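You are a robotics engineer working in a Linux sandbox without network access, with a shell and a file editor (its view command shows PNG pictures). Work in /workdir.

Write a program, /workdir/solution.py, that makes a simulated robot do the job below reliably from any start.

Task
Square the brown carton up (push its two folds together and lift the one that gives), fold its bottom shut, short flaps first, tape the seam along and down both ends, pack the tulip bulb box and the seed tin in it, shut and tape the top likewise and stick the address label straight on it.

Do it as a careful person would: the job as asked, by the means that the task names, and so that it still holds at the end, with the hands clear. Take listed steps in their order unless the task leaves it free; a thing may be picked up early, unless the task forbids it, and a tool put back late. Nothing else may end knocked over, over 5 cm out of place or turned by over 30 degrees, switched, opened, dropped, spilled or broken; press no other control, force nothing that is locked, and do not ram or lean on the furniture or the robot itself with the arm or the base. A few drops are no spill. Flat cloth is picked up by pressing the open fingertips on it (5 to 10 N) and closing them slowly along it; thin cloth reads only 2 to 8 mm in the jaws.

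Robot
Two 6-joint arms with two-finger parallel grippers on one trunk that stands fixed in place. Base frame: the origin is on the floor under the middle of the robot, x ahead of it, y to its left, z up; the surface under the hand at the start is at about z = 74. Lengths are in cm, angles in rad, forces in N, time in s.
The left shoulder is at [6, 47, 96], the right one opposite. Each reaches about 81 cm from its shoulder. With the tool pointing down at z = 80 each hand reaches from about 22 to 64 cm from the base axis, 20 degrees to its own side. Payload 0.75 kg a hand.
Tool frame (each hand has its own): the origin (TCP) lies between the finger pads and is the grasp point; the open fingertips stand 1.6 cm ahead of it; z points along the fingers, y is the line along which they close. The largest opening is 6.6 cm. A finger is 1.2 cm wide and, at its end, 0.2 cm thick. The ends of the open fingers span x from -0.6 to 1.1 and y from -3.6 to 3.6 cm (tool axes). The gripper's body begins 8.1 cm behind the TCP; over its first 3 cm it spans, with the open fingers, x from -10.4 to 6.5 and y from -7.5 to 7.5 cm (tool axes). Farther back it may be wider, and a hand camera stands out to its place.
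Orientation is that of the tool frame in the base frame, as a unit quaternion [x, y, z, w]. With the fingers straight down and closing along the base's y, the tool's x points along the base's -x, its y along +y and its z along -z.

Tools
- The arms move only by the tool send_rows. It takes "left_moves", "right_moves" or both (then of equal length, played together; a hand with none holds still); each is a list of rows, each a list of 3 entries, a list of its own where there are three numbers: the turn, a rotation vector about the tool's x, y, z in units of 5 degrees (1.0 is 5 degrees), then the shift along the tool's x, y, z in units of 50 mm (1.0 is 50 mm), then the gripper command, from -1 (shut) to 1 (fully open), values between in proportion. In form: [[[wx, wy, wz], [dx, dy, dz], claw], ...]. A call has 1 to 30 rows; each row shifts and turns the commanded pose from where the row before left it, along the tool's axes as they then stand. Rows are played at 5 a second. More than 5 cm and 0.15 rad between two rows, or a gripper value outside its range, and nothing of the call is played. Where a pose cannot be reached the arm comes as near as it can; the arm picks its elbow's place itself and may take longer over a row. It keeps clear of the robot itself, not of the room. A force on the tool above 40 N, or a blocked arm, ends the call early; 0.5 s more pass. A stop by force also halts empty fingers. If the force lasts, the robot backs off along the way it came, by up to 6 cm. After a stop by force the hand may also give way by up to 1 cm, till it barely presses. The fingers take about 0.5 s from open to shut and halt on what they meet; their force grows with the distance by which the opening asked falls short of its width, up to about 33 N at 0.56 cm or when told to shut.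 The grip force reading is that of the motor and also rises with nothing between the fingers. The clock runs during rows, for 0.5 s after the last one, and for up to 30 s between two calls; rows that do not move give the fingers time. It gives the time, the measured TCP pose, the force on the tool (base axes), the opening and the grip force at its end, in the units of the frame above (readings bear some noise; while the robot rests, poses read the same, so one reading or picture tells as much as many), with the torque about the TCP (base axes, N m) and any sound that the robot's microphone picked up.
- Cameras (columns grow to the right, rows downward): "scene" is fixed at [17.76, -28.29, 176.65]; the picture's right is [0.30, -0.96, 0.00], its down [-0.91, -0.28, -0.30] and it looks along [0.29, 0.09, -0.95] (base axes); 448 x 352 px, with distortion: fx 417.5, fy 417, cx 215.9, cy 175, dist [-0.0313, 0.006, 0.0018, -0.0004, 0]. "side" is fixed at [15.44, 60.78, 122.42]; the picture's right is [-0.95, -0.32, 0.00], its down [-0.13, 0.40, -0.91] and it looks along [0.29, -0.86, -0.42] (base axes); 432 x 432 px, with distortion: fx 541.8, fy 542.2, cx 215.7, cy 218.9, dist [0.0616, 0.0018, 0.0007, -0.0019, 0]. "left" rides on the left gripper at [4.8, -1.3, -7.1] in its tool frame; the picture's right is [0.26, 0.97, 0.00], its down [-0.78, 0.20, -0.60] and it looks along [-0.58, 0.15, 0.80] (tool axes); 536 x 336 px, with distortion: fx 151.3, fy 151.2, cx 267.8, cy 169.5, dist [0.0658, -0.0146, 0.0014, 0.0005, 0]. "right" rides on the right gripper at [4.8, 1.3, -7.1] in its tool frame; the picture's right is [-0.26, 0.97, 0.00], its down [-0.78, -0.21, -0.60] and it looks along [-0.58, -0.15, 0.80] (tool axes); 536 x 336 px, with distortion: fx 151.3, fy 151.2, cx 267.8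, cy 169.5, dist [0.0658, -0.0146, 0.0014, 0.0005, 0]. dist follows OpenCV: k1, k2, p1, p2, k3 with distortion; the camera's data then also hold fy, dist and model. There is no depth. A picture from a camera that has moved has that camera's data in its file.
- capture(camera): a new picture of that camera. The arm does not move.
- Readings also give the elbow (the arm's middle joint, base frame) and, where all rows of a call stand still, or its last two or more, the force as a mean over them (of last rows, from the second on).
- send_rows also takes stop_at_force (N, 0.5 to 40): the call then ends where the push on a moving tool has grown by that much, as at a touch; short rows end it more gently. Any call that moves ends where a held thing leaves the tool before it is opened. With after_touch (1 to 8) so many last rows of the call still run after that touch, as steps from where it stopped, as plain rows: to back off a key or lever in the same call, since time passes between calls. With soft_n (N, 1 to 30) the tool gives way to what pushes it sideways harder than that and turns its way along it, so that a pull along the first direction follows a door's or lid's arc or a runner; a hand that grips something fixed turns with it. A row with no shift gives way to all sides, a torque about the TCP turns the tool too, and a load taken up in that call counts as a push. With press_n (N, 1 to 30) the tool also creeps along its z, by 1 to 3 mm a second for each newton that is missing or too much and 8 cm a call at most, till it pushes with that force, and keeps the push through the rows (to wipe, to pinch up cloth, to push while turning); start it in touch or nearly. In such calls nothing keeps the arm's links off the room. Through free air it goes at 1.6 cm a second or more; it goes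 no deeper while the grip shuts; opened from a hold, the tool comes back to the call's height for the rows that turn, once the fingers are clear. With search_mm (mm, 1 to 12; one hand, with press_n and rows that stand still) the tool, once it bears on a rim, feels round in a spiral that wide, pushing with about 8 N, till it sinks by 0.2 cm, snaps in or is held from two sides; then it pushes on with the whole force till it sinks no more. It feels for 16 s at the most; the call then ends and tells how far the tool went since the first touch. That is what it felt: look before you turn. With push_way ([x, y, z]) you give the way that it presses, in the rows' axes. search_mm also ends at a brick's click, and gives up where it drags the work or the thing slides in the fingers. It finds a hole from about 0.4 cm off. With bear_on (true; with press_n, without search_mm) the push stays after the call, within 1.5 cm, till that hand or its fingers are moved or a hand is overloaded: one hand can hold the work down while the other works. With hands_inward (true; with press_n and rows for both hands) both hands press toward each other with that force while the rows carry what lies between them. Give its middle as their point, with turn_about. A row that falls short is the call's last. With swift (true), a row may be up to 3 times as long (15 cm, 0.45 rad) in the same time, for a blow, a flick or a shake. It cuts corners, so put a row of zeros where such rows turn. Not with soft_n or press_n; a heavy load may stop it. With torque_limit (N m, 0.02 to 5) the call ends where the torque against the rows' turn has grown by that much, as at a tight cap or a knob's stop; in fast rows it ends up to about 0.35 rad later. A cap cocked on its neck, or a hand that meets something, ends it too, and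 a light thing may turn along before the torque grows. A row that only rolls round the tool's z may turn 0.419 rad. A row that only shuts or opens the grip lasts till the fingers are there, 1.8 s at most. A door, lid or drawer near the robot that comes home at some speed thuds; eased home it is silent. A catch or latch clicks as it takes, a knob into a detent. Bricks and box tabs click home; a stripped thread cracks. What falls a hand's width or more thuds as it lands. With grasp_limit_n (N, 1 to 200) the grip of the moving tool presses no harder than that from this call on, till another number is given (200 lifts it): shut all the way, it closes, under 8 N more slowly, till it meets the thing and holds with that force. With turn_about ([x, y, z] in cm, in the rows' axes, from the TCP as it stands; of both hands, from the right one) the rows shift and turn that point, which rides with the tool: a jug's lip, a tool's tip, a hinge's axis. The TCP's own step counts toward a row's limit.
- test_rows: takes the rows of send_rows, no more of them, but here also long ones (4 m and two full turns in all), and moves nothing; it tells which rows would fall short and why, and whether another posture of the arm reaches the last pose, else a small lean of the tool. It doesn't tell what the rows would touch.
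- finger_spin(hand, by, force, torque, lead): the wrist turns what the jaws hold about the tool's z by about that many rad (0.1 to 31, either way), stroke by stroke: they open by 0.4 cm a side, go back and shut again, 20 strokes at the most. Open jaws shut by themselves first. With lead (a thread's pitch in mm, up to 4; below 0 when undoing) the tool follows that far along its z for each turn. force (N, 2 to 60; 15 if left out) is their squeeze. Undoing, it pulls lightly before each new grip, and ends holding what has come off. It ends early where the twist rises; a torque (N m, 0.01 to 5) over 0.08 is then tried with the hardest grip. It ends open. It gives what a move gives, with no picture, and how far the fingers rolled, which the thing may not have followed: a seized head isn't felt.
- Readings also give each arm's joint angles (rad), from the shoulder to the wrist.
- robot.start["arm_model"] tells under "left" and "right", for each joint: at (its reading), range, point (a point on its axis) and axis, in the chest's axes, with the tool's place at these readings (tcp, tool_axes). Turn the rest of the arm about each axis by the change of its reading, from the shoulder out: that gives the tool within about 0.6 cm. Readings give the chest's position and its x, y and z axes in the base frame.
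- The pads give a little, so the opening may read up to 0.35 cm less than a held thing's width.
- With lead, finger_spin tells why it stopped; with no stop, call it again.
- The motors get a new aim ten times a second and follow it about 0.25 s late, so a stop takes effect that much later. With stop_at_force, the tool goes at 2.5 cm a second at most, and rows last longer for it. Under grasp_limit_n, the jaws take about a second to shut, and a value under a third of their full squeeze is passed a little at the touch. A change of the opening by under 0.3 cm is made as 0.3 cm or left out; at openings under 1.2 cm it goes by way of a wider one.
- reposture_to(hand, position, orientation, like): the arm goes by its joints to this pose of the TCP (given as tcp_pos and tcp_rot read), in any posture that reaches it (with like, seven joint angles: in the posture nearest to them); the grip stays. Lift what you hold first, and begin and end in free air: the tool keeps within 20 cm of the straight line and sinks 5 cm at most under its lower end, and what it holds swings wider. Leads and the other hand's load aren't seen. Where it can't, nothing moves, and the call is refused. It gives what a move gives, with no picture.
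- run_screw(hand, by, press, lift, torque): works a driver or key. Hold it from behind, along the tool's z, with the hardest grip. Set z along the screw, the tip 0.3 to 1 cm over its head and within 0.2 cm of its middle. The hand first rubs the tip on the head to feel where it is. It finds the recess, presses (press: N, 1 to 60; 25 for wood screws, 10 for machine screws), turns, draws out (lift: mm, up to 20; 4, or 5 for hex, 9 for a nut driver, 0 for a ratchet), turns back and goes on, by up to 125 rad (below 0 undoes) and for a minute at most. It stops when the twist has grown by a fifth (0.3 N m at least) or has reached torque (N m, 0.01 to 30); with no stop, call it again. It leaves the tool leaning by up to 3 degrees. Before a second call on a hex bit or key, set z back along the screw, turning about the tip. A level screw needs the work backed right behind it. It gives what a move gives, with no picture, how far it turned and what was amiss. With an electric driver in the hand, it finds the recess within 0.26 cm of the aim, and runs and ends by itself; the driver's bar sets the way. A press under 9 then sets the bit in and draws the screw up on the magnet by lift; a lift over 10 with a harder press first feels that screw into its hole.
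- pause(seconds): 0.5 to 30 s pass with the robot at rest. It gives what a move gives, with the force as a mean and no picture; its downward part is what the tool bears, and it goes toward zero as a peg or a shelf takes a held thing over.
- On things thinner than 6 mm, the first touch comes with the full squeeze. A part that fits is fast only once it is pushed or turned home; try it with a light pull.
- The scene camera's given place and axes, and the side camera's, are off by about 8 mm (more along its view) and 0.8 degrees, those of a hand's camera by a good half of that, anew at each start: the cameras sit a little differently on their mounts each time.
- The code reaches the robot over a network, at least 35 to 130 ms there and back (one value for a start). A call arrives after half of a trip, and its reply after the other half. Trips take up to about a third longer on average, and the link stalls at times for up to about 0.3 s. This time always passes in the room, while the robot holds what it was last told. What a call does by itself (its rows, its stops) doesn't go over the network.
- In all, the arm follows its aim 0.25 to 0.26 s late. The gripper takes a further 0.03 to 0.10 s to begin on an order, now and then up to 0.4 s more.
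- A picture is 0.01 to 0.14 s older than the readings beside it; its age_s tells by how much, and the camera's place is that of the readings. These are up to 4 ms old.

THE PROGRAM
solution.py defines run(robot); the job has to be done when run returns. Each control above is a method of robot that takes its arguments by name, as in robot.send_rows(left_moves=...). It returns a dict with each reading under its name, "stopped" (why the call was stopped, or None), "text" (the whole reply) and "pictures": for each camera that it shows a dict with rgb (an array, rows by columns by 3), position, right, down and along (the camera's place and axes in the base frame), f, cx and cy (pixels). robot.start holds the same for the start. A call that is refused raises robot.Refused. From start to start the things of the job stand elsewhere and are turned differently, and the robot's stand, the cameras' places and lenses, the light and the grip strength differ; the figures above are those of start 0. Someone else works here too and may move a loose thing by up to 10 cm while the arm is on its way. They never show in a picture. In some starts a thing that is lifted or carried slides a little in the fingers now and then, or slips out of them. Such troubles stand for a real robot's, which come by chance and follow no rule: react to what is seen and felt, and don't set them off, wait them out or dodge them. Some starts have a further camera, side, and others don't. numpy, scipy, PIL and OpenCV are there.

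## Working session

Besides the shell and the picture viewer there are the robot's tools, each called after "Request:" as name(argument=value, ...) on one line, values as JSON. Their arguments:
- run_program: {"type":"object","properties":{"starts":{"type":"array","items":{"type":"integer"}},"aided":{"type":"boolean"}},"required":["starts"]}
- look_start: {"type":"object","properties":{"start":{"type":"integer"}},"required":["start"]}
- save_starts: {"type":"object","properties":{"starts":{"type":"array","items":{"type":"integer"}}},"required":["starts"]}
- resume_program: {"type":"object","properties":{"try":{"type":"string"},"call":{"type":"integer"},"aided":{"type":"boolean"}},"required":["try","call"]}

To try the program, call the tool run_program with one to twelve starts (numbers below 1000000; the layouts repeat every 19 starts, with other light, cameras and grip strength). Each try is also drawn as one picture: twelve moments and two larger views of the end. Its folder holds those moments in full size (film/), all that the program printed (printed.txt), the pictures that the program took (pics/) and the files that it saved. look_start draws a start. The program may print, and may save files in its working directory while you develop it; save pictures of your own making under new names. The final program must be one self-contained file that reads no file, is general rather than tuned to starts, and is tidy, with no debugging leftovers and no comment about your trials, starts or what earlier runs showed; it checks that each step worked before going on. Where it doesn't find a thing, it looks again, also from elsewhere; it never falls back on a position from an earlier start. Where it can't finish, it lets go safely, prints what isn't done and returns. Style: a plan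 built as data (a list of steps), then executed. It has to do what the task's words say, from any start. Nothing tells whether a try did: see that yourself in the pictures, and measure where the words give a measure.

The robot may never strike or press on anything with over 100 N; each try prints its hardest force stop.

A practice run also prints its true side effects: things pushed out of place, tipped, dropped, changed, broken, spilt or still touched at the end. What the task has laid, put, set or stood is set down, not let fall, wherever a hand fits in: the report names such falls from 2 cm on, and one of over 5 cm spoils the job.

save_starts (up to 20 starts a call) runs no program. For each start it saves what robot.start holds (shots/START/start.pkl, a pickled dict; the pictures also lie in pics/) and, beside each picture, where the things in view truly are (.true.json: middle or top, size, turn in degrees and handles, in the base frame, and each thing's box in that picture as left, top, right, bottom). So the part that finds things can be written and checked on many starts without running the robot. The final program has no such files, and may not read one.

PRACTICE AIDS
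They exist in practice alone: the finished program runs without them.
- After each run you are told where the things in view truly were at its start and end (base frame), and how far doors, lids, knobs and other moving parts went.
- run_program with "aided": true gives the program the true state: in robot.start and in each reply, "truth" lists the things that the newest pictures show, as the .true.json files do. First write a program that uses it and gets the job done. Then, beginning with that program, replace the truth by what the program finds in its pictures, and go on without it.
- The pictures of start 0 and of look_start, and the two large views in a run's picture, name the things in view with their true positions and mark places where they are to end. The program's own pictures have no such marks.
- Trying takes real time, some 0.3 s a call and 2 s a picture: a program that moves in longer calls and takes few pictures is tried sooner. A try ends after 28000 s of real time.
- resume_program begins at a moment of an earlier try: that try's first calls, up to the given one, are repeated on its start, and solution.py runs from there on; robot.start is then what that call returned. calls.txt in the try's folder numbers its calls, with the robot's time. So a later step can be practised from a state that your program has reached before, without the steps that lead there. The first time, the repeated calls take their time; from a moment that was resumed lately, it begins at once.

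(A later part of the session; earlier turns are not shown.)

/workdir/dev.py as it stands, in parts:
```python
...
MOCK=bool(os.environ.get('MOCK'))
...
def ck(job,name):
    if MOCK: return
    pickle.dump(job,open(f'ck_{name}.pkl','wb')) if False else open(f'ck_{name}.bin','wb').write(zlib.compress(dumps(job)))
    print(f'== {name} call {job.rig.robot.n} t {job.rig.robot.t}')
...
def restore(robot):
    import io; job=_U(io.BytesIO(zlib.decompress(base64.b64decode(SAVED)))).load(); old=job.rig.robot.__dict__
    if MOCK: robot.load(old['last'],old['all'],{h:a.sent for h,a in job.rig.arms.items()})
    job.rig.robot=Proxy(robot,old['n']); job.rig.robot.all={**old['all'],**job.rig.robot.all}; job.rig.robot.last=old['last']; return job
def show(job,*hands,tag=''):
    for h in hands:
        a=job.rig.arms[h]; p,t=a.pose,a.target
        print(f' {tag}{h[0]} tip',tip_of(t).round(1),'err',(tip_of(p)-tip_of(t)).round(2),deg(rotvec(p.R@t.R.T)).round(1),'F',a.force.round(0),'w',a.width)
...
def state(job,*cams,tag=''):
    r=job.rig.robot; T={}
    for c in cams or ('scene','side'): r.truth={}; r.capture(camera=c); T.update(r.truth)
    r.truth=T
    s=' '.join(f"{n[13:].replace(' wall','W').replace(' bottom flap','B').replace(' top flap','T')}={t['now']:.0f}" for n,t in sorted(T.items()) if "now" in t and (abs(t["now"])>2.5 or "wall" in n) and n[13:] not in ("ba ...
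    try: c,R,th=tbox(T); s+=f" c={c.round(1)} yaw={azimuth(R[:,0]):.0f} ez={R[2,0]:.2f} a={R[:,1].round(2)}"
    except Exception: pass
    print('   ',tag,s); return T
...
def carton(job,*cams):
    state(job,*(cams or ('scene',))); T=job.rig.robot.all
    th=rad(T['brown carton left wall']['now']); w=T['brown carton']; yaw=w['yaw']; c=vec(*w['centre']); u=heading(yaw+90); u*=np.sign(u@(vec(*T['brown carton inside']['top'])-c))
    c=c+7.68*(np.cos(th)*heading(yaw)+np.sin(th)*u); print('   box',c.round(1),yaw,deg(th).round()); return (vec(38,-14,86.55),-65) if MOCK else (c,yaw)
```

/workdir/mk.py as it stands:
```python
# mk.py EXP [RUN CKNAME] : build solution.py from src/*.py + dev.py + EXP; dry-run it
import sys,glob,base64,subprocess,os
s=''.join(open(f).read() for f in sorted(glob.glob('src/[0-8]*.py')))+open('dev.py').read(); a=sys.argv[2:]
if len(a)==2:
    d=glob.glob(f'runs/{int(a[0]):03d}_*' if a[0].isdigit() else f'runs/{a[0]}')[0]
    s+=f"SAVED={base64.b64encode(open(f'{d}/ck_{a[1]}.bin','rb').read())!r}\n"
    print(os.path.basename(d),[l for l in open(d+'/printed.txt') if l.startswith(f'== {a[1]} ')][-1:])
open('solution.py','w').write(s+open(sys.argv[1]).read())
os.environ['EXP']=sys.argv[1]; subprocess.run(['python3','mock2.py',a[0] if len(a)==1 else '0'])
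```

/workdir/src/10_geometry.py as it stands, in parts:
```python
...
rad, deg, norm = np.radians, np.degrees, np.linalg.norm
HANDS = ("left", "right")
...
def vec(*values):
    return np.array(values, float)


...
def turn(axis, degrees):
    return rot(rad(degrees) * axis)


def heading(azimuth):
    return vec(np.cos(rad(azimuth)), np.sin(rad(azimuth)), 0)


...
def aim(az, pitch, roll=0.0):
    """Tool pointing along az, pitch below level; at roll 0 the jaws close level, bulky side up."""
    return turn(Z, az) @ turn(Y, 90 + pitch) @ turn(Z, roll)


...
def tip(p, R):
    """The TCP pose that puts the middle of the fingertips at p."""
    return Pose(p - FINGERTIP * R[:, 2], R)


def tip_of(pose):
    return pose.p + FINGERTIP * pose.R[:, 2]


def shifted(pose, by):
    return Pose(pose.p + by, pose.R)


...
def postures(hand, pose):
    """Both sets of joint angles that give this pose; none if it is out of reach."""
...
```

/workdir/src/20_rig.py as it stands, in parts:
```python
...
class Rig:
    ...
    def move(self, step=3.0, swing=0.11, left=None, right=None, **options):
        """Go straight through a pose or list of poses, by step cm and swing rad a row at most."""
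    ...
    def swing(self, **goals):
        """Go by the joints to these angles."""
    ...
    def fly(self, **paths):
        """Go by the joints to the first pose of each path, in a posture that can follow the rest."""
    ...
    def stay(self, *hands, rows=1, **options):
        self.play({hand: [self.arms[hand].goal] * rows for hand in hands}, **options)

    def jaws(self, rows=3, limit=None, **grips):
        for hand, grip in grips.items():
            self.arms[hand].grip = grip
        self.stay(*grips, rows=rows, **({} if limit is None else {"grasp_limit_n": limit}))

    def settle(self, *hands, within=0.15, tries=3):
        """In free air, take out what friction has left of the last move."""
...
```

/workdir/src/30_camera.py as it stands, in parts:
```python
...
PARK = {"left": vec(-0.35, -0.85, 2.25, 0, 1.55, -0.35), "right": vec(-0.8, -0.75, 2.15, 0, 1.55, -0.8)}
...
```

Request:
resume_program(try="042_start4", call=135, aided=true)

```text
start 4: the program ran to its end; ended at 246 s after 33 calls; force stops 0; side effects: order carton back bottom is still touched; order carton left bottom is still touched; order carton right bottom is still touched; picture: runs/057_start4/film.png
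truly, at the start (base frame, cm): brown carton middle [36.9, -9.4, 74.2], turned -96.0 degrees; tulip bulb box middle [34.3, 11.4, 77.5], turned -30.0 degrees; brown carton inside top [32.4, -8.9, 81.8], turned -96.0 degrees; seed tin middle [30.4, 23.0, 77.7], turned 141.0 degrees; address label middle [55.1, 17.2, 81.5], turned -88.0 degrees; brown carton left wall middle [37.2, -6.4, 74.8], turned to 2.0 degrees (shut 90.0, open 0.0); brown carton left bottom flap middle [28.8, -5.5, 74.8], turned to 0.0 degrees (shut 90.0, open 0.0); brown carton front bottom flap middle [28.0, -8.4, 74.2], turned to 0.0 degrees (shut 90.0, open 0.0); brown carton back wall middle [35.3, -24.3, 75.1], turned to 178.0 degrees (shut 90.0, open 0.0); brown carton left top flap middle [45.6, -7.3, 74.8], turned to 0.0 degrees (shut 90.0, open 0.0); brown carton back bottom flap middle [26.4, -23.3, 75.1], turned to 0.0 degrees (shut 90.0, open 0.0); brown carton front top flap middle [45.7, -10.3, 74.2], turned to 0.0 degrees (shut 90.0, open 0.0); brown carton right wall middle [35.0, -27.3, 74.4], turned to 2.0 degrees (shut 90.0, open 0.0); brown carton back top flap middle [44.1, -25.2, 75.1], turned to 0.0 degrees (shut 90.0, open 0.0); brown carton right bottom flap middle [26.5, -26.4, 74.4], turned to -0.0 degrees (shut 90.0, open 0.0); label feeder middle [57.7, 17.3, 77.7], turned -88.0 degrees
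truly, at the end (base frame, cm): brown carton middle [30.8, -17.1, 86.6], turned -61.0 degrees; tulip bulb box middle [41.5, 23.2, 77.5], turned -40.0 degrees; brown carton inside top [37.5, -13.3, 91.1], turned -61.0 degrees; seed tin middle [30.4, 23.0, 77.7], turned 141.0 degrees; address label middle [55.1, 17.2, 81.5], turned -88.0 degrees; brown carton back bottom flap middle [43.7, -10.2, 95.5], turned to 10.9 degrees (shut 90.0, open 0.0); brown carton left bottom flap middle [34.2, -7.5, 91.1], turned to 93.0 degrees (shut 90.0, open 0.0); brown carton right bottom flap middle [41.0, -19.4, 91.5], turned to 87.8 degrees (shut 90.0, open 0.0); brown carton front bottom flap middle [30.7, -17.1, 95.5], turned to -1.4 degrees (shut 90.0, open 0.0); brown carton back wall middle [44.4, -9.8, 86.6], turned to 91.3 degrees (shut 90.0, open 0.0); brown carton left wall middle [32.4, -4.1, 86.6], turned to 88.7 degrees (shut 90.0, open 0.0); brown carton right wall middle [42.8, -22.7, 86.6], turned to 88.7 degrees (shut 90.0, open 0.0); brown carton front top flap middle [31.0, -17.0, 77.8], turned to 3.2 degrees (shut 90.0, open 0.0); brown carton back top flap middle [44.5, -9.8, 77.8], turned to -1.5 degrees (shut 90.0, open 0.0); brown carton left top flap middle [32.4, -4.1, 78.2], turned to -0.0 degrees (shut 90.0, open 0.0); brown carton right top flap middle [42.8, -22.7, 78.2], turned to 0.3 degrees (shut 90.0, open 0.0)
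truly, parts that move: brown carton left wall turns from 90 (shut) to 0 (open) degrees: 2 at the start, 2 to 88.7 on the way, 88.7 at the end; brown carton left bottom flap turns from 90 (shut) to 0 (open) degrees: 0 at the start, 0 to 93 on the way, 93 at the end; brown carton front bottom flap turns from 90 (shut) to 0 (open) degrees: 0 at the start, -1.4 to 0 on the way, -1.4 at the end; brown carton back wall turns from 90 (shut) to 0 (open) degrees: 178 at the start, 91.3 to 178 on the way, 91.3 at the end; brown carton left top flap turns from 90 (shut) to 0 (open) degrees: 0 at the start, 0 to 0 on the way, -0 at the end; brown carton back bottom flap turns from 90 (shut) to 0 (open) degrees: 0 at the start, -1.5 to 14.5 on the way, 10.9 at the end; brown carton front top flap turns from 90 (shut) to 0 (open) degrees: 0 at the start, 0 to 3.2 on the way, 3.2 at the end; brown carton right wall turns from 90 (shut) to 0 (open) degrees: 2 at the start, 2 to 88.7 on the way, 88.7 at the end
     leftB=92 leftW=88 rightB=132 c=[ 38.1 -13.4  86.6] yaw=-63 ez=0.00 a=[ 0.  0. -1.]
     leftB=82 leftW=87 rightB=78 c=[ 38.2 -13.6  86.6] yaw=-63 ez=0.00 a=[ 0.  0. -1.]
 l tip [34.7 -7.5 92.3] err [ 0.16 -0.08 -0.17] [ 0.2 -0.4 -0.3] F [ 2. -2.  0.] w 0.0
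 r tip [ 37.  -13.9  90.8] err [-0.02  0.06 -0.13] [-0.4 -0.4  0. ] F [-0. -1.  2.] w 0.0
4.52 4.22;      leftB=82 leftW=88 rightB=77 c=[ 38.1 -13.3  86.6] yaw=-63 ez=0.00 a=[ 0.  0. -1.]
 r tip [ 37.  -13.9  90.8] err [ 0.11 -0.07 -0.23] [-0.4 -0.4 -0.3] F [-0. -0.  4.] w 4.14
     leftB=82 leftW=88 rightB=77 c=[ 38.1 -13.3  86.6] yaw=-63 ez=0.00 a=[ 0.  0. -1.]
 r tip [ 37.  -13.9  89.6] err [ 0.05 -0.   -0.12] [-0.5 -0.3 -0.9] F [0. 2. 5.] w 3.96
3.96 0.0
     leftB=90 leftW=89 rightB=85 c=[ 38.  -13.3  86.6] yaw=-62 ez=0.00 a=[ 0.  0. -1.]
== spread call 155 t 234.3
 l tip [42.  -6.3 97.7] err [ 0.1   0.1  -0.73] [ 0.8  0.1 -0.1] F [ 9. -2. -0.] w 0.0
     backB=9 leftB=91 leftW=89 rightB=86 c=[ 37.9 -13.4  86.6] yaw=-61 ez=0.00 a=[ 0.  0. -1.]
 l tip [40.7 -7.  97.2] err [ 0.99  0.63 -0.29] [ 0.5 -0.5  0.5] F [11. -2.  2.] w 0.0
     backB=12 leftB=92 leftW=89 rightB=86 c=[ 37.9 -13.3  86.6] yaw=-61 ez=0.00 a=[ 0.  0. -1.]
 l tip [39.7 -7.5 96.2] err [1.99 1.23 0.19] [ 0.4 -1.9  1.4] F [11.  1.  5.] w 0.0
     backB=14 leftB=92 leftW=89 rightB=87 c=[ 37.8 -13.4  86.6] yaw=-61 ez=0.00 a=[ 0.  0. -1.]
 l tip [39.  -7.9 94.9] err [2.76 1.79 0.59] [ 0.5 -2.7  2. ] F [8. 3. 7.] w 0.0
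     backB=14 leftB=92 leftW=89 rightB=87 c=[ 37.7 -13.4  86.6] yaw=-61 ez=0.00 a=[ 0.  0. -1.]
 l tip [38.6 -8.1 93.6] err [ 3.47  2.22 -0.26] [ 1.3 -1.9  3. ] F [10.  3.  9.] w 0.0
     backB=11 frontT=3 leftB=93 leftW=89 rightB=88 c=[ 37.6 -13.4  86.6] yaw=-61 ez=0.00 a=[ 0.  0. -1.]
 r tip [ 37.  -13.9  89.6] err [-0.46 -0.21 -0.49] [-1.2  0.4  0.1] F [-6. -5.  4.] w 3.96
== far call 168 t 246.1
```

```bash
cd /workdir
cp e.py e_spread.py; cat > e.py <<'E'
S=lambda x:np.sin(rad(x)); Cs=lambda x:np.cos(rad(x))
def arc(phi,rr,off): return rr*S(phi)-off*Cs(phi), rr*Cs(phi)+off*S(phi)
@safe
def run(robot):
    job=restore(robot); rig=job.rig; r=rig.robot
    c=vec(38.2,-13.3,86.6); yaw=-64; e=heading(yaw); a=heading(yaw+90)
    def lg(s,phi,off=0.5,up=0):
        x,z=arc(phi,6,off)
        return tip(c+s*0.5*e-s*(7.68-x)*a+(5.15+z+up)*Z,aim(yaw+90+90*s-30,60,0))
    both=lambda *A,**k:dict(left=[lg(-1,*x) for x in A],right=[lg(1,*x) for x in A])
    rig.left.grip=rig.right.grip=-1
    rig.fly(**both((0,2.5,6),(45,))); rig.move(**both((0,2))); rig.settle(*HANDS)
    for p in (0,10,20,30,45):
        rig.move(step=1,hold=1,**both((p,))); show(job,*HANDS); state(job,'scene')
    rig.move(**both((20,1),(0,2),(0,2,8))); state(job,'scene')
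E
python3 mk.py e.py 42 stand
```

```text
  File "solution.py", line 662, in run
    try: f(robot)
         ~^^^^^^^
  File "solution.py", line 689, in run
    rig.fly(**both((0,2.5,6),(45,))); rig.move(**both((0,2))); rig.settle(*HANDS)
    ~~~~~~~^^^^^^^^^^^^^^^^^^^^^^^^^
  File "solution.py", line 337, in fly
    raise Trouble(f"the {hand} hand cannot work at {path[0].p.round()}")
<run_path>.Trouble: the left hand cannot work at [ 47.  -8. 105.]

042_start4 ['== stand call 123 t 192.3\n']
```

```bash
cd /workdir && sed -i "s/aim(yaw+90+90\*s-30,60,0)/aim(yaw+90+90*s-25,40,0)/" e.py; python3 mk.py e.py 42 stand
```

```text
  File "solution.py", line 662, in run
    try: f(robot)
         ~^^^^^^^
  File "solution.py", line 689, in run
    rig.fly(**both((0,2.5,6),(45,))); rig.move(**both((0,2))); rig.settle(*HANDS)
    ~~~~~~~^^^^^^^^^^^^^^^^^^^^^^^^^
  File "solution.py", line 337, in fly
    raise Trouble(f"the {hand} hand cannot work at {path[0].p.round()}")
<run_path>.Trouble: the left hand cannot work at [ 47.  -7. 105.]

042_start4 ['== stand call 123 t 192.3\n']
```

```bash
cd /workdir && sed -i "s/aim(yaw+90+90\*s-25,40,0)/aim(yaw+90+90*s-20,28,0)/; s/(0,2.5,6)/(0,2.5,3)/; s/(0,2,8)/(0,2.5,3)/" e.py; python3 mk.py e.py 42 stand
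```

```text
mock ok, calls 11 rows 94 min room 0.513 hands near (e.py line: cm) {}
042_start4 ['== stand call 123 t 192.3\n']
```

Request:
resume_program(try="042_start4", call=123, aided=true)

```text
start 4: the program ran to its end; ended at 209 s after 17 calls; force stops 0; side effects: none; picture: runs/058_start4/film.png
truly, at the start (base frame, cm): brown carton middle [36.9, -9.4, 74.2], turned -96.0 degrees; tulip bulb box middle [34.3, 11.4, 77.5], turned -30.0 degrees; brown carton inside top [32.4, -8.9, 81.8], turned -96.0 degrees; seed tin middle [30.4, 23.0, 77.7], turned 141.0 degrees; address label middle [55.1, 17.2, 81.5], turned -88.0 degrees; brown carton left wall middle [37.2, -6.4, 74.8], turned to 2.0 degrees (shut 90.0, open 0.0); brown carton left bottom flap middle [28.8, -5.5, 74.8], turned to 0.0 degrees (shut 90.0, open 0.0); brown carton front bottom flap middle [28.0, -8.4, 74.2], turned to 0.0 degrees (shut 90.0, open 0.0); brown carton back wall middle [35.3, -24.3, 75.1], turned to 178.0 degrees (shut 90.0, open 0.0); brown carton left top flap middle [45.6, -7.3, 74.8], turned to 0.0 degrees (shut 90.0, open 0.0); brown carton back bottom flap middle [26.4, -23.3, 75.1], turned to 0.0 degrees (shut 90.0, open 0.0); brown carton front top flap middle [45.7, -10.3, 74.2], turned to 0.0 degrees (shut 90.0, open 0.0); brown carton right wall middle [35.0, -27.3, 74.4], turned to 2.0 degrees (shut 90.0, open 0.0); brown carton back top flap middle [44.1, -25.2, 75.1], turned to 0.0 degrees (shut 90.0, open 0.0); brown carton right bottom flap middle [26.5, -26.4, 74.4], turned to -0.0 degrees (shut 90.0, open 0.0); label feeder middle [57.7, 17.3, 77.7], turned -88.0 degrees
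truly, at the end (base frame, cm): brown carton middle [30.9, -15.0, 86.6], turned -49.0 degrees; tulip bulb box middle [41.5, 23.2, 77.5], turned -40.0 degrees; brown carton inside top [36.7, -10.0, 91.1], turned -49.0 degrees; seed tin middle [30.4, 23.0, 77.7], turned 141.0 degrees; address label middle [55.1, 17.2, 81.5], turned -88.0 degrees; brown carton back bottom flap middle [45.6, -11.2, 95.5], turned to 1.4 degrees (shut 90.0, open 0.0); brown carton front bottom flap middle [30.9, -14.9, 95.5], turned to 1.4 degrees (shut 90.0, open 0.0); brown carton back wall middle [45.7, -11.1, 86.6], turned to 116.7 degrees (shut 90.0, open 0.0); brown carton right bottom flap middle [45.2, -21.3, 95.1], turned to -1.4 degrees (shut 90.0, open 0.0); brown carton left bottom flap middle [31.4, -4.8, 95.1], turned to -1.5 degrees (shut 90.0, open 0.0); brown carton right wall middle [45.2, -21.2, 86.6], turned to 63.3 degrees (shut 90.0, open 0.0); brown carton left wall middle [31.4, -4.9, 86.6], turned to 63.3 degrees (shut 90.0, open 0.0); brown carton back top flap middle [45.6, -11.2, 77.8], turned to 1.2 degrees (shut 90.0, open 0.0); brown carton front top flap middle [30.9, -15.0, 77.8], turned to 0.1 degrees (shut 90.0, open 0.0); brown carton right top flap middle [45.1, -21.2, 78.2], turned to 0.3 degrees (shut 90.0, open 0.0); brown carton left top flap middle [31.4, -4.9, 78.2], turned to -0.0 degrees (shut 90.0, open 0.0)
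truly, parts that move: brown carton left wall turns from 90 (shut) to 0 (open) degrees: 2 at the start, 2 to 82.7 on the way, 63.3 at the end; brown carton left bottom flap turns from 90 (shut) to 0 (open) degrees: 0 at the start, -2.7 to 0 on the way, -1.5 at the end; brown carton front bottom flap turns from 90 (shut) to 0 (open) degrees: 0 at the start, 0 to 15 on the way, 1.4 at the end; brown carton back wall turns from 90 (shut) to 0 (open) degrees: 178 at the start, 97.3 to 178 on the way, 116.7 at the end; brown carton left top flap turns from 90 (shut) to 0 (open) degrees: 0 at the start, 0 to 0 on the way, -0 at the end; brown carton back bottom flap turns from 90 (shut) to 0 (open) degrees: 0 at the start, 0 to 13.2 on the way, 1.4 at the end; brown carton front top flap turns from 90 (shut) to 0 (open) degrees: 0 at the start, -0.6 to 1.2 on the way, 0.1 at the end; brown carton right wall turns from 90 (shut) to 0 (open) degrees: 2 at the start, 2 to 82.7 on the way, 63.3 at the end
 l tip [45.3 -9.3 97.7] err [-0.08 -0.04 -0.32] [ 0.2 -0.2  0.2] F [ 7. -7. -1.] w 0.0
 r tip [ 31.1 -17.3  97.8] err [-0.22  0.01  0.27] [-0.2 -0.   0.3] F [-4. -2.  0.] w 0.0
     leftW=83 c=[ 38.2 -13.2  86.6] yaw=-63 ez=0.00 a=[ 0.  0. -1.]
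 l tip [44.4 -9.7 97.7] err [ 0.79  0.49 -0.2 ] [ 0.  -0.4  1.1] F [ 9. -6. -1.] w 0.0
 r tip [ 32.  -16.9  97.7] err [-0.19  0.08  0.28] [-0.2 -0.2  0.5] F [-5. -2.  0.] w 0.0
     backB=3 leftW=78 c=[ 38.6 -13.   86.6] yaw=-59 ez=0.00 a=[ 0.  0. -1.]
 l tip [ 43.5 -10.2  97.6] err [1.56 1.02 0.03] [-0.1 -0.7  1.8] F [ 7. -4.  1.] w 0.0
 r tip [ 32.9 -16.4  97.6] err [-0.3   0.15  0.24] [-0.2 -0.1  0.7] F [-6. -2.  1.] w 0.0
     backB=5 frontB=7 leftW=76 c=[ 38.8 -12.7  86.6] yaw=-56 ez=0.00 a=[ 0.  0. -1.]
 l tip [ 42.6 -10.6  97.2] err [2.36 1.5  0.16] [-0.2 -0.4  2.4] F [10. -4.  0.] w 0.0
 r tip [ 33.8 -16.   97.2] err [-0.49  0.2   0.34] [-0.2 -0.1  1. ] F [-8. -5.  4.] w 0.0
     backB=9 frontB=12 leftW=74 c=[ 39.1 -12.4  86.6] yaw=-55 ez=0.00 a=[ 0.  0. -1.]
 l tip [ 41.4 -11.2  96.3] err [3.87 2.33 0.9 ] [-0.6 -1.   4.2] F [11. -2.  2.] w 0.0
 r tip [ 35.  -15.4  96.3] err [-0.68  0.31  0.45] [ 0.4 -0.1  1.3] F [-9. -6.  5.] w 0.0
     backB=13 frontB=15 leftB=-3 leftW=69 c=[ 39.9 -11.8  86.6] yaw=-50 ez=0.00 a=[ 0.  0. -1.]
     leftW=63 c=[ 38.3 -13.   86.6] yaw=-49 ez=0.00 a=[ 0.  0. -1.]
```

```bash
cd /workdir
cat > e.py <<'E'
S=lambda x:np.sin(rad(x)); Cs=lambda x:np.cos(rad(x))
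def arc(phi,rr,off): return rr*S(phi)-off*Cs(phi), rr*Cs(phi)+off*S(phi)
@safe
def run(robot):
    job=restore(robot); rig=job.rig; r=rig.robot
    c=vec(38.0,-13.3,86.6); yaw=-62; e=heading(yaw); a=heading(yaw+90); top=c+5.15*Z
    def lg(phi,off=0.5,up=0):
        x,z=arc(phi,np.interp(phi,(30,90),(6.3,5)),off); return tip(top-4.5*e+(7.68-x)*a+(z+up)*Z,aim(yaw-25,26,0))
    rig.move(left=[shifted(lg(0,2.5,0),-12*e),shifted(lg(0,2.5),-3*e),lg(0,2)]); rig.settle('left'); rig.move(left=lg(0))
    p=5
    for F in (2,4,5,6,7,8,9,10,11,12):
        rig.move(left=lg(p+5),step=0.8,push={'left':F*(-Cs(p)*a-S(p)*Z)}); er=tip_of(rig.left.pose)-tip_of(rig.left.target); print(F,'F~',round(F*Cs(p)+1.3*er@a,1),'z',(tip_of(rig.left.pose)[2]-top[2]).round(1),end='')
        state(job,'scene'); p=r.all['brown carton back bottom flap']['now'] if not MOCK else p+6
        if p>60: break
    show(job,*HANDS); ck(job,'far')
E
python3 mk.py e.py 57 spread
```

```text
mock ok, calls 15 rows 38 min room 0.569 hands near (e.py line: cm) {'9': 2.2, '12': 0.1}
057_start4 ['== spread call 155 t 234.3\n']
```

Request:
resume_program(try="057_start4", call=155, aided=true)

```text
start 4: the program ran to its end; ended at 252 s after 25 calls; force stops 0; side effects: order carton back bottom is still touched; order carton left bottom is still touched; order carton right bottom is still touched; picture: runs/059_start4/film.png
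truly, at the start (base frame, cm): brown carton middle [36.9, -9.4, 74.2], turned -96.0 degrees; tulip bulb box middle [34.3, 11.4, 77.5], turned -30.0 degrees; brown carton inside top [32.4, -8.9, 81.8], turned -96.0 degrees; seed tin middle [30.4, 23.0, 77.7], turned 141.0 degrees; address label middle [55.1, 17.2, 81.5], turned -88.0 degrees; brown carton left wall middle [37.2, -6.4, 74.8], turned to 2.0 degrees (shut 90.0, open 0.0); brown carton left bottom flap middle [28.8, -5.5, 74.8], turned to 0.0 degrees (shut 90.0, open 0.0); brown carton front bottom flap middle [28.0, -8.4, 74.2], turned to 0.0 degrees (shut 90.0, open 0.0); brown carton back wall middle [35.3, -24.3, 75.1], turned to 178.0 degrees (shut 90.0, open 0.0); brown carton left top flap middle [45.6, -7.3, 74.8], turned to 0.0 degrees (shut 90.0, open 0.0); brown carton back bottom flap middle [26.4, -23.3, 75.1], turned to 0.0 degrees (shut 90.0, open 0.0); brown carton front top flap middle [45.7, -10.3, 74.2], turned to 0.0 degrees (shut 90.0, open 0.0); brown carton right wall middle [35.0, -27.3, 74.4], turned to 2.0 degrees (shut 90.0, open 0.0); brown carton back top flap middle [44.1, -25.2, 75.1], turned to 0.0 degrees (shut 90.0, open 0.0); brown carton right bottom flap middle [26.5, -26.4, 74.4], turned to -0.0 degrees (shut 90.0, open 0.0); label feeder middle [57.7, 17.3, 77.7], turned -88.0 degrees
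truly, at the end (base frame, cm): brown carton middle [30.9, -17.1, 86.7], turned -60.0 degrees; tulip bulb box middle [41.5, 23.2, 77.5], turned -40.0 degrees; brown carton inside top [37.5, -13.2, 91.1], turned -60.0 degrees; seed tin middle [30.4, 23.0, 77.7], turned 141.0 degrees; address label middle [55.1, 17.2, 81.5], turned -88.0 degrees; brown carton back bottom flap middle [41.7, -11.1, 94.1], turned to 51.9 degrees (shut 90.0, open 0.0); brown carton left bottom flap middle [34.1, -7.4, 91.1], turned to 93.8 degrees (shut 90.0, open 0.0); brown carton right bottom flap middle [41.1, -19.2, 91.4], turned to 88.5 degrees (shut 90.0, open 0.0); brown carton front bottom flap middle [30.8, -17.1, 95.5], turned to -1.4 degrees (shut 90.0, open 0.0); brown carton back wall middle [44.3, -9.6, 86.7], turned to 91.1 degrees (shut 90.0, open 0.0); brown carton left wall middle [32.2, -4.1, 86.6], turned to 88.9 degrees (shut 90.0, open 0.0); brown carton right wall middle [43.0, -22.6, 86.7], turned to 88.9 degrees (shut 90.0, open 0.0); brown carton front top flap middle [31.0, -17.0, 77.8], turned to 1.5 degrees (shut 90.0, open 0.0); brown carton back top flap middle [44.3, -9.6, 77.8], turned to 0.4 degrees (shut 90.0, open 0.0); brown carton left top flap middle [32.2, -4.1, 78.2], turned to -0.0 degrees (shut 90.0, open 0.0); brown carton right top flap middle [42.9, -22.6, 78.2], turned to 0.3 degrees (shut 90.0, open 0.0)
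truly, parts that move: brown carton left wall turns from 90 (shut) to 0 (open) degrees: 2 at the start, 2 to 88.9 on the way, 88.9 at the end; brown carton left bottom flap turns from 90 (shut) to 0 (open) degrees: 0 at the start, 0 to 93.8 on the way, 93.8 at the end; brown carton front bottom flap turns from 90 (shut) to 0 (open) degrees: 0 at the start, -1.4 to 0 on the way, -1.4 at the end; brown carton back wall turns from 90 (shut) to 0 (open) degrees: 178 at the start, 91.1 to 178 on the way, 91.1 at the end; brown carton left top flap turns from 90 (shut) to 0 (open) degrees: 0 at the start, 0 to 0 on the way, -0 at the end; brown carton back bottom flap turns from 90 (shut) to 0 (open) degrees: 0 at the start, -1.5 to 51.9 on the way, 51.9 at the end; brown carton front top flap turns from 90 (shut) to 0 (open) degrees: 0 at the start, 0 to 1.9 on the way, 1.5 at the end; brown carton right wall turns from 90 (shut) to 0 (open) degrees: 2 at the start, 2 to 88.9 on the way, 88.9 at the end
2 F~ 1.9 z 6.2     backB=8 leftB=91 leftW=89 rightB=86 c=[ 38.  -13.3  86.6] yaw=-61 ez=0.00 a=[ 0.  0. -1.]
4 F~ 3.3 z 6.0     backB=13 leftB=92 leftW=89 rightB=87 c=[ 37.8 -13.4  86.6] yaw=-61 ez=0.00 a=[ 0.  0. -1.]
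5 F~ 4.1 z 6.0     backB=18 leftB=92 leftW=89 rightB=87 c=[ 37.8 -13.4  86.6] yaw=-60 ez=0.00 a=[ 0.  0. -1.]
6 F~ 4.0 z 5.7     backB=31 leftB=92 leftW=89 rightB=87 c=[ 37.6 -13.3  86.6] yaw=-60 ez=0.00 a=[ 0.  0. -1.]
7 F~ 2.2 z 5.4     backB=51 leftB=93 leftW=89 rightB=88 c=[ 37.6 -13.4  86.6] yaw=-60 ez=0.00 a=[ 0.  0. -1.]
8 F~ 3.6 z 4.9     backB=51 leftB=93 leftW=89 rightB=88 c=[ 37.6 -13.4  86.6] yaw=-60 ez=0.00 a=[ 0.  0. -1.]
9 F~ 4.1 z 4.8     backB=51 leftB=93 leftW=89 rightB=88 c=[ 37.6 -13.4  86.6] yaw=-60 ez=0.00 a=[ 0.  0. -1.]
10 F~ 4.8 z 4.9     backB=51 leftB=93 leftW=89 rightB=88 c=[ 37.6 -13.4  86.6] yaw=-60 ez=0.00 a=[ 0.  0. -1.]
11 F~ 5.4 z 4.8     backB=52 leftB=93 leftW=89 rightB=88 c=[ 37.6 -13.4  86.6] yaw=-60 ez=0.00 a=[ 0.  0. -1.]
12 F~ 6.0 z 4.8     backB=52 leftB=94 leftW=89 rightB=88 c=[ 37.6 -13.4  86.6] yaw=-60 ez=0.00 a=[ 0.  0. -1.]
 l tip [38.7 -7.8 95.3] err [-1.1  -0.41  1.24] [ 0.9 -5.  -3.7] F [ 9.  2. 19.] w 0.0
 r tip [ 37.  -13.9  89.6] err [-0.44 -0.06 -0.62] [-1.2  0.3  1.1] F [-6. -5.  0.] w 3.96
== far call 180 t 252.0
```

```bash
cd /workdir
ls runs/059_start4/; python3 - <<'E'
from PIL import Image
im=Image.open('/workdir/runs/059_start4/film.png'); print(im.size)
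w,h=im.size; im.crop((0,int(h*0.55),w,h)).resize((1200,int(h*0.45*1200/w))).save('/workdir/v/a.png')
E
```

```text
calls.txt
ck_far.bin
film
film.png
pics
printed.txt
solution.py
(1280, 1000)
```

View /workdir/v/a.png

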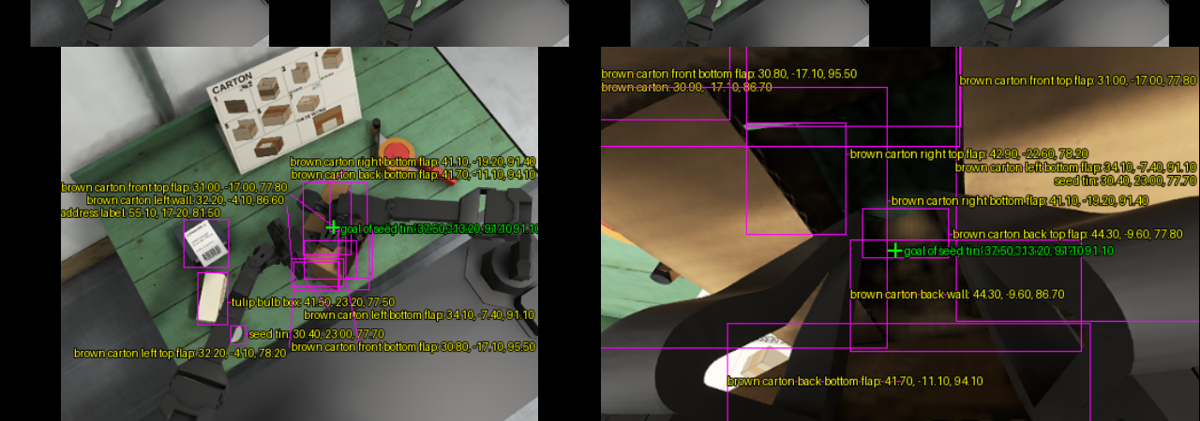

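```bash
cd /workdir && cat > e.py <<'E'
S=lambda x:np.sin(rad(x)); Cs=lambda x:np.cos(rad(x))
def arc(phi,rr,off): return rr*S(phi)-off*Cs(phi), rr*Cs(phi)+off*S(phi)
@safe
def run(robot):
    job=restore(robot); rig=job.rig; r=rig.robot
    c=vec(37.6,-13.4,86.6); yaw=-60; e=heading(yaw); a=heading(yaw+90); top=c+5.15*Z
    def lg(phi,off=0.5,up=0):
        x,z=arc(phi,np.interp(phi,(30,90),(6.3,5)),off); return tip(top-4.5*e+(7.68-x)*a+(z+up)*Z,aim(yaw-27,np.interp(phi,(60,90),(26,35)),0))
    rig.move(left=lg(55),push={'left':-1.5*a-4*Z}); state(job,'scene')
    rig.jaws(right=-0.5,rows=2); P=rig.right.target; rig.move(right=[shifted(P,2*Z),shifted(P,5*Z-0.5*a),shifted(P,12*Z+5*e)],step=1.5,push={'right':0*Z}); state(job,'scene')
    rig.move(left=[lg(70),lg(90)],step=1,push={'left':-10*Z}); show(job,'left'); c,yaw=carton(job) if not MOCK else (c,yaw); e=heading(yaw); a=heading(yaw+90); top=c+5.15*Z
    def nr(phi,off=0.4,up=0):
        x,z=arc(phi,np.interp(phi,(10,90),(6.5,5)),off); return tip(top-2*e-(7.68-x)*a+(z+up)*Z,aim(yaw+110,40,-90))
    rig.right.grip=-1; rig.move(right=[shifted(nr(0,3),10*Z+5*e),nr(0,2)]); rig.settle('right'); rig.move(right=nr(0))
    L=rig.left.target
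    for p in (20,40,65,90):
        rig.move(left=L,right=nr(p),step=0.7,push={'left':-10*Z-3*Cs(p)*a,'right':4*(Cs(p)*a-S(p)*Z)}); state(job,'scene')
    show(job,*HANDS); ck(job,'both')
    f=tip_of(rig.left.pose); f[2]=tip_of(L)[2]
    def hold(w,g): R=turn(e,-g)@aim(yaw-20,40,0); return tip(f-w/2*R[:,1]*np.sign(R[:,1]@a),R)
    rig.move(left=hold(0.5,12),push={'left':-6*Z}); rig.move(left=hold(6.6,12),step=0.4,grip={'left':1}); state(job,'scene'); rig.move(left=hold(6.6,0),push={'left':-10*Z}); show(job,'left')
    P=rig.right.target; rig.move(right=[shifted(P,2*Z-2*a),shifted(P,12*Z-6*a+8*e)],push={'right':0*Z}); rig.swing(right=PARK['right']); carton(job,'scene','side'); ck(job,'shut')
E
python3 mk.py e.py 59 far
```

```text
0.00 a=[ 0.  0. -1.]
     backB=52 leftB=94 leftW=89 rightB=88 c=[ 37.6 -13.4  86.6] yaw=-60 ez=0.00 a=[ 0.  0. -1.]
 l tip [37.7 -8.2 92.3] err [-0.15  1.28 -3.75] [ 5.8 -2.6 -3.1] F [ 9.  2. 19.] w 0.0
     backB=52 leftB=94 leftW=89 rightB=88 c=[ 37.6 -13.4  86.6] yaw=-60 ez=0.00 a=[ 0.  0. -1.]

  File "solution.py", line 662, in run
    try: f(robot)
         ~^^^^^^^
  File "solution.py", line 694, in run
    rig.move(left=L,right=nr(p),step=0.7,push={'left':-10*Z-3*Cs(p)*a,'right':4*(Cs(p)*a-S(p)*Z)}); state(job,'scene')
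    ~~~~~~~~^^^^^^^^^^^^^^^^^^^^^^^^^^^^^^^^^^^^^^^^^^^^^^^^^^^^^^^^^^^^^^^^^^^^^^^^^^^^^^^^^^^^^^
  File "solution.py", line 295, in move
    raise Trouble(f"the {hand} hand cannot reach {path[i + 1].p.round()}")
<run_path>.Trouble: the right hand cannot reach [ 32. -15.  98.]

059_start4 ['== far call 180 t 252.0\n']
```

```bash
cd /workdir && for A in 80 135; do sed -i -E "s/aim\(yaw\+[0-9]+,40,-90\)/aim(yaw+$A,40,-90)/" e.py; python3 mk.py e.py 59 far | tail -3; done
```

```text
mock ok, calls 18 rows 114 min room 0.383 hands near (e.py line: cm) {'9': 1.5, '10': 2.4}
059_start4 ['== far call 180 t 252.0\n']
<run_path>.Trouble: the right hand cannot reach [ 33. -15.  98.]

059_start4 ['== far call 180 t 252.0\n']
```

```bash
cd /workdir && sed -i -E "s/aim\(yaw\+[0-9]+,40,-90\)/aim(yaw+80,40,-90)/" e.py; python3 mk.py e.py 59 far | tail -3
```

```text
mock ok, calls 18 rows 114 min room 0.383 hands near (e.py line: cm) {'9': 1.5, '10': 2.4}
059_start4 ['== far call 180 t 252.0\n']
```

Request:
resume_program(try="059_start4", call=180, aided=true)

```text
start 4: the program ran to its end; ended at 268 s after 13 calls; force stops 0; side effects: order carton back is still touched; order carton front bottom is still touched; picture: runs/060_start4/film.png
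truly, at the start (base frame, cm): brown carton middle [36.9, -9.4, 74.2], turned -96.0 degrees; tulip bulb box middle [34.3, 11.4, 77.5], turned -30.0 degrees; brown carton inside top [32.4, -8.9, 81.8], turned -96.0 degrees; seed tin middle [30.4, 23.0, 77.7], turned 141.0 degrees; address label middle [55.1, 17.2, 81.5], turned -88.0 degrees; brown carton left wall middle [37.2, -6.4, 74.8], turned to 2.0 degrees (shut 90.0, open 0.0); brown carton left bottom flap middle [28.8, -5.5, 74.8], turned to 0.0 degrees (shut 90.0, open 0.0); brown carton front bottom flap middle [28.0, -8.4, 74.2], turned to 0.0 degrees (shut 90.0, open 0.0); brown carton back wall middle [35.3, -24.3, 75.1], turned to 178.0 degrees (shut 90.0, open 0.0); brown carton left top flap middle [45.6, -7.3, 74.8], turned to 0.0 degrees (shut 90.0, open 0.0); brown carton back bottom flap middle [26.4, -23.3, 75.1], turned to 0.0 degrees (shut 90.0, open 0.0); brown carton front top flap middle [45.7, -10.3, 74.2], turned to 0.0 degrees (shut 90.0, open 0.0); brown carton right wall middle [35.0, -27.3, 74.4], turned to 2.0 degrees (shut 90.0, open 0.0); brown carton back top flap middle [44.1, -25.2, 75.1], turned to 0.0 degrees (shut 90.0, open 0.0); brown carton right bottom flap middle [26.5, -26.4, 74.4], turned to -0.0 degrees (shut 90.0, open 0.0); label feeder middle [57.7, 17.3, 77.7], turned -88.0 degrees
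truly, at the end (base frame, cm): brown carton middle [35.0, -22.6, 91.2], turned -26.0 degrees; tulip bulb box middle [41.5, 23.2, 77.5], turned -40.0 degrees; brown carton inside top [38.9, -14.7, 92.2], turned -26.0 degrees; seed tin middle [30.4, 23.0, 77.7], turned 141.0 degrees; address label middle [55.1, 17.2, 81.5], turned -88.0 degrees; brown carton front bottom flap middle [36.7, -19.2, 99.2], turned to 4.8 degrees (shut 90.0, open 0.0); brown carton back bottom flap middle [42.8, -7.7, 93.5], turned to 12.8 degrees (shut 90.0, open 0.0); brown carton back wall middle [41.6, -10.1, 85.1], turned to 91.3 degrees (shut 90.0, open 0.0); brown carton left bottom flap middle [33.0, -11.2, 93.5], turned to 72.2 degrees (shut 90.0, open 0.0); brown carton left wall middle [28.7, -11.6, 88.1], turned to 88.7 degrees (shut 90.0, open 0.0); brown carton right bottom flap middle [45.4, -17.5, 92.8], turned to 83.0 degrees (shut 90.0, open 0.0); brown carton back top flap middle [39.8, -13.8, 77.2], turned to 10.3 degrees (shut 90.0, open 0.0); brown carton front top flap middle [33.5, -25.7, 83.0], turned to 1.4 degrees (shut 90.0, open 0.0); brown carton left top flap middle [27.2, -14.6, 80.3], turned to -0.0 degrees (shut 90.0, open 0.0); brown carton right wall middle [47.9, -21.1, 88.1], turned to 88.7 degrees (shut 90.0, open 0.0); brown carton right top flap middle [46.4, -24.1, 80.3], turned to 0.3 degrees (shut 90.0, open 0.0)
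truly, parts that move: brown carton left wall turns from 90 (shut) to 0 (open) degrees: 2 at the start, 2 to 88.9 on the way, 88.7 at the end; brown carton left bottom flap turns from 90 (shut) to 0 (open) degrees: 0 at the start, 0 to 93.9 on the way, 72.2 at the end; brown carton front bottom flap turns from 90 (shut) to 0 (open) degrees: 0 at the start, -1.4 to 4.8 on the way, 4.8 at the end; brown carton back wall turns from 90 (shut) to 0 (open) degrees: 178 at the start, 91.1 to 178 on the way, 91.3 at the end; brown carton left top flap turns from 90 (shut) to 0 (open) degrees: 0 at the start, 0 to 0 on the way, -0 at the end; brown carton back bottom flap turns from 90 (shut) to 0 (open) degrees: 0 at the start, -1.5 to 52 on the way, 12.8 at the end; brown carton front top flap turns from 90 (shut) to 0 (open) degrees: 0 at the start, 0 to 1.5 on the way, 1.4 at the end; brown carton right wall turns from 90 (shut) to 0 (open) degrees: 2 at the start, 2 to 88.9 on the way, 88.7 at the end
     backB=52 leftB=94 leftW=89 rightB=89 c=[ 37.6 -13.4  86.6] yaw=-60 ez=0.00 a=[ 0.  0. -1.]
     backB=15 leftB=72 leftW=88 rightB=87 c=[ 35.9 -15.8  86.6] yaw=-28 ez=0.00 a=[ 0.  0. -1.]
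 l tip [37.7 -8.2 92.3] err [-0.32  0.99 -2.73] [ 4.8 -2.6 -2.6] F [-4.  4.  0.] w 0.0
     backB=15 leftB=72 leftW=88 rightB=87 c=[ 35.8 -16.   86.6] yaw=-27 ez=0.00 a=[ 0.  0. -1.]
   box [ 35.9 -16.   86.6] -28.0 88.0
     backB=15 leftB=72 leftW=88 rightB=87 c=[ 37.1 -17.4  88.7] yaw=-23 ez=0.00 a=[-0.16 -0.37 -0.92]
     backB=13 backT=10 frontB=5 leftB=72 leftW=89 rightB=83 c=[ 38.3 -16.4  88.1] yaw=-27 ez=-0.00 a=[-0.18 -0.35 -0.92]
FAIL Trouble('the right hand cannot reach [ 32. -19.  95.]') [694, 295] rig.move(left=L,right=nr(p),step=0.7,push={'left':-10*Z-3*Cs(p)*a,'rig
```

```bash
cd /workdir
cat > e.py <<'E'
S=lambda x:np.sin(rad(x)); Cs=lambda x:np.cos(rad(x))
def arc(phi,rr,off): return rr*S(phi)-off*Cs(phi), rr*Cs(phi)+off*S(phi)
@safe
def run(robot):
    job=restore(robot); rig=job.rig; r=rig.robot
    c=vec(38.2,-13.35,86.6); yaw=-63; e=heading(yaw); a=heading(yaw+90); top=c+5.15*Z
    def P(s,phi,off=0.4,up=0):
        x,z=arc(phi,np.interp(phi,(30,75,135,160),(6.3,4.0,3.5,3.3)),off); R=aim(yaw+90+90*s-(25 if s<0 else 0),np.interp(phi,(45,100),(20,25)) if s<0 else np.interp(phi,(110,150),(60,78)),-90)
        return tip(c+s*(10.68-x)*e+(0.5*s)*a+(4.75+z+up)*Z,R)
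    V=lambda z:tip(top-2.7*a+z*Z,aim(yaw+180,90,-90))
    rig.left.grip=rig.right.grip=-1
    rig.fly(left=[P(-1,45,1,8),P(-1,100)],right=[P(1,45,1,10),P(1,150),V(6),V(-2)]); rig.move(left=P(-1,45,1,1),right=P(1,45,1,1)); rig.settle(*HANDS,within=0.25)
    rig.move(step=1,left=[P(-1,min(p,100)) for p in range(60,151,15)],right=[P(1,p) for p in range(60,151,15)],hold=15,push={'left':-4*Z})
    rig.move(left=P(-1,80),push={'left':-2*Z}); rig.move(right=[P(1,120),P(1,90,1.5),P(1,70,2,1),V(5),V(2)]); rig.settle('right'); state(job,'scene')
    rig.move(right=V(-0.6),step=1); rig.settle('right')
    rig.jaws(right=3.6/3.3-1); last=rig.right.width
    for w in np.arange(3.92,6.6,0.32):
        rig.jaws(right=w/3.3-1,rows=1); print(rig.right.width,end='; ')
        if rig.right.width-last<0.17: break
        last=rig.right.width
    w=rig.right.width; rig.jaws(right=(w-0.35)/3.3-1,rows=1); rig.jaws(right=(w+0.08)/3.3-1,rows=1)
    rig.move(right=V(-2.2),step=0.5,hold=1,push={'right':-3*Z}); show(job,'right')
    rig.move(left=[P(-1,80,1.2),shifted(P(-1,80,1.7),-8*e)],push={'left':0*Z}); state(job,'scene'); ck(job,'spread')
    def lg(phi,off=0.5,up=0):
        x,z=arc(phi,np.interp(phi,(30,90),(6.2,4.8)),off); return tip(top-5.2*e+(7.68-x)*a+(z+up)*Z,aim(yaw-27,26,0))
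    rig.move(left=[shifted(lg(0,2.5,0),-12*e),shifted(lg(0,2.5),-3*e),lg(0,2)]); rig.settle('left'); rig.move(left=lg(0))
    for p in (20,45,70,90):
        rig.move(left=lg(p),step=0.7,push={'left':4.5*(-Cs(p)*a-S(p)*Z)}); show(job,'left'); state(job,'scene')
    rig.stay('left',rows=2,push={'left':-9*Z})
    rig.jaws(right=-0.5,rows=2); Q=rig.right.target; rig.move(right=[shifted(Q,2*Z),shifted(Q,5*Z-0.5*a),shifted(Q,14*Z+8*e)],step=1.5,push={'right':0*Z}); show(job,'left')
    if not MOCK: c,yaw=carton(job); e=heading(yaw); a=heading(yaw+90); top=c+5.15*Z
    ck(job,'far')
    def nr(phi,off=0.4,up=0):
        x,z=arc(phi,np.interp(phi,(10,90),(6.5,5)),off); return tip(top-3*e-(7.68-x)*a+(z+up)*Z,aim(yaw+75,45,-90))
    rig.right.grip=-1; rig.fly(right=[shifted(nr(0,3),10*Z+5*e),nr(0,2),nr(90)]); rig.move(right=nr(0,2)); rig.settle('right'); rig.move(right=nr(0))
    L=rig.left.target
    for p in (20,45,70,90):
        rig.move(left=L,right=nr(p),step=0.7,push={'left':-12*Z-2.5*Cs(p)*a,'right':4*(Cs(p)*a-S(p)*Z)}); state(job,'scene')
    show(job,*HANDS); ck(job,'both')
E
python3 mk.py e.py 42 short
```

```text
  File "solution.py", line 662, in run
    try: f(robot)
         ~^^^^^^^
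  File "solution.py", line 689, in run
    rig.fly(left=[P(-1,45,1,8),P(-1,100)],right=[P(1,45,1,10),P(1,150),V(6),V(-2)]); rig.move(left=P(-1,45,1,1),right=P(1,45,1,1)); rig.settle(*HANDS,within=0.25)
    ~~~~~~~^^^^^^^^^^^^^^^^^^^^^^^^^^^^^^^^^^^^^^^^^^^^^^^^^^^^^^^^^^^^^^^^^^^^^^^^
  File "solution.py", line 337, in fly
    raise Trouble(f"the {hand} hand cannot work at {path[0].p.round()}")
<run_path>.Trouble: the right hand cannot work at [ 42. -20. 107.]

042_start4 ['== short call 135 t 206.9\n']
```

```bash
cd /workdir && cat core.py | head -5; python3 - <<'E'
from core import *
np.set_printoptions(suppress=True,precision=0)
for c,yaw in ((vec(38.2,-13.35,91.7),-63),(vec(37,-8,91.7),-80)):
  e=heading(yaw)
  for name,p,R in [('flap%d'%r,c+8*e,aim(yaw+180,60,r)) for r in (90,0,-90)]+[('V%d'%r,c,aim(yaw+180,90,r)) for r in (90,0,-90)]:
    print(yaw,name,[deg(q) for q in postures('right',tip(p,R))])
E
```

```text
import glob as _g
exec(''.join(open(f).read() for f in sorted(_g.glob('/workdir/src/[0-8]*.py')))+open('/workdir/dev.py').read())
-63 flap90 [array([ 23.,  21.,  91.,  31.,  73., -15.]), array([  23.,   21.,   91., -149.,  -73.,  165.])]
-63 flap0 [array([  23.,   21.,   91.,   31.,   73., -105.]), array([  23.,   21.,   91., -149.,  -73.,   75.])]
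-63 flap-90 [array([ 23.,  21.,  91.,  31.,  73., 165.]), array([  23.,   21.,   91., -149.,  -73.,  -15.])]
-63 V90 [array([46., 24., 81.,  0., 75., 19.]), array([  46.,   24.,   81., -180.,  -75., -161.])]
-63 V0 [array([ 46.,  24.,  81.,   0.,  75., -71.]), array([  46.,   24.,   81., -180.,  -75.,  109.])]
-63 V-90 [array([  46.,   24.,   81.,    0.,   75., -161.]), array([  46.,   24.,   81., -180.,  -75.,   19.])]
-80 flap90 [array([ 31.,  14., 102.,  34.,  57.,   4.]), array([  31.,   14.,  102., -146.,  -57., -176.])]
-80 flap0 [array([ 31.,  14., 102.,  34.,  57., -86.]), array([  31.,   14.,  102., -146.,  -57.,   94.])]
-80 flap-90 [array([  31.,   14.,  102.,   34.,   57., -176.]), array([  31.,   14.,  102., -146.,  -57.,    4.])]
-80 V90 [array([52., 30., 70.,  0., 79., 42.]), array([  52.,   30.,   70., -180.,  -79., -138.])]
-80 V0 [array([ 52.,  30.,  70.,   0.,  79., -48.]), array([  52.,   30.,   70., -180.,  -79.,  132.])]
-80 V-90 [array([  52.,   30.,   70.,    0.,   79., -138.]), array([  52.,   30.,   70., -180.,  -79.,   42.])]
```

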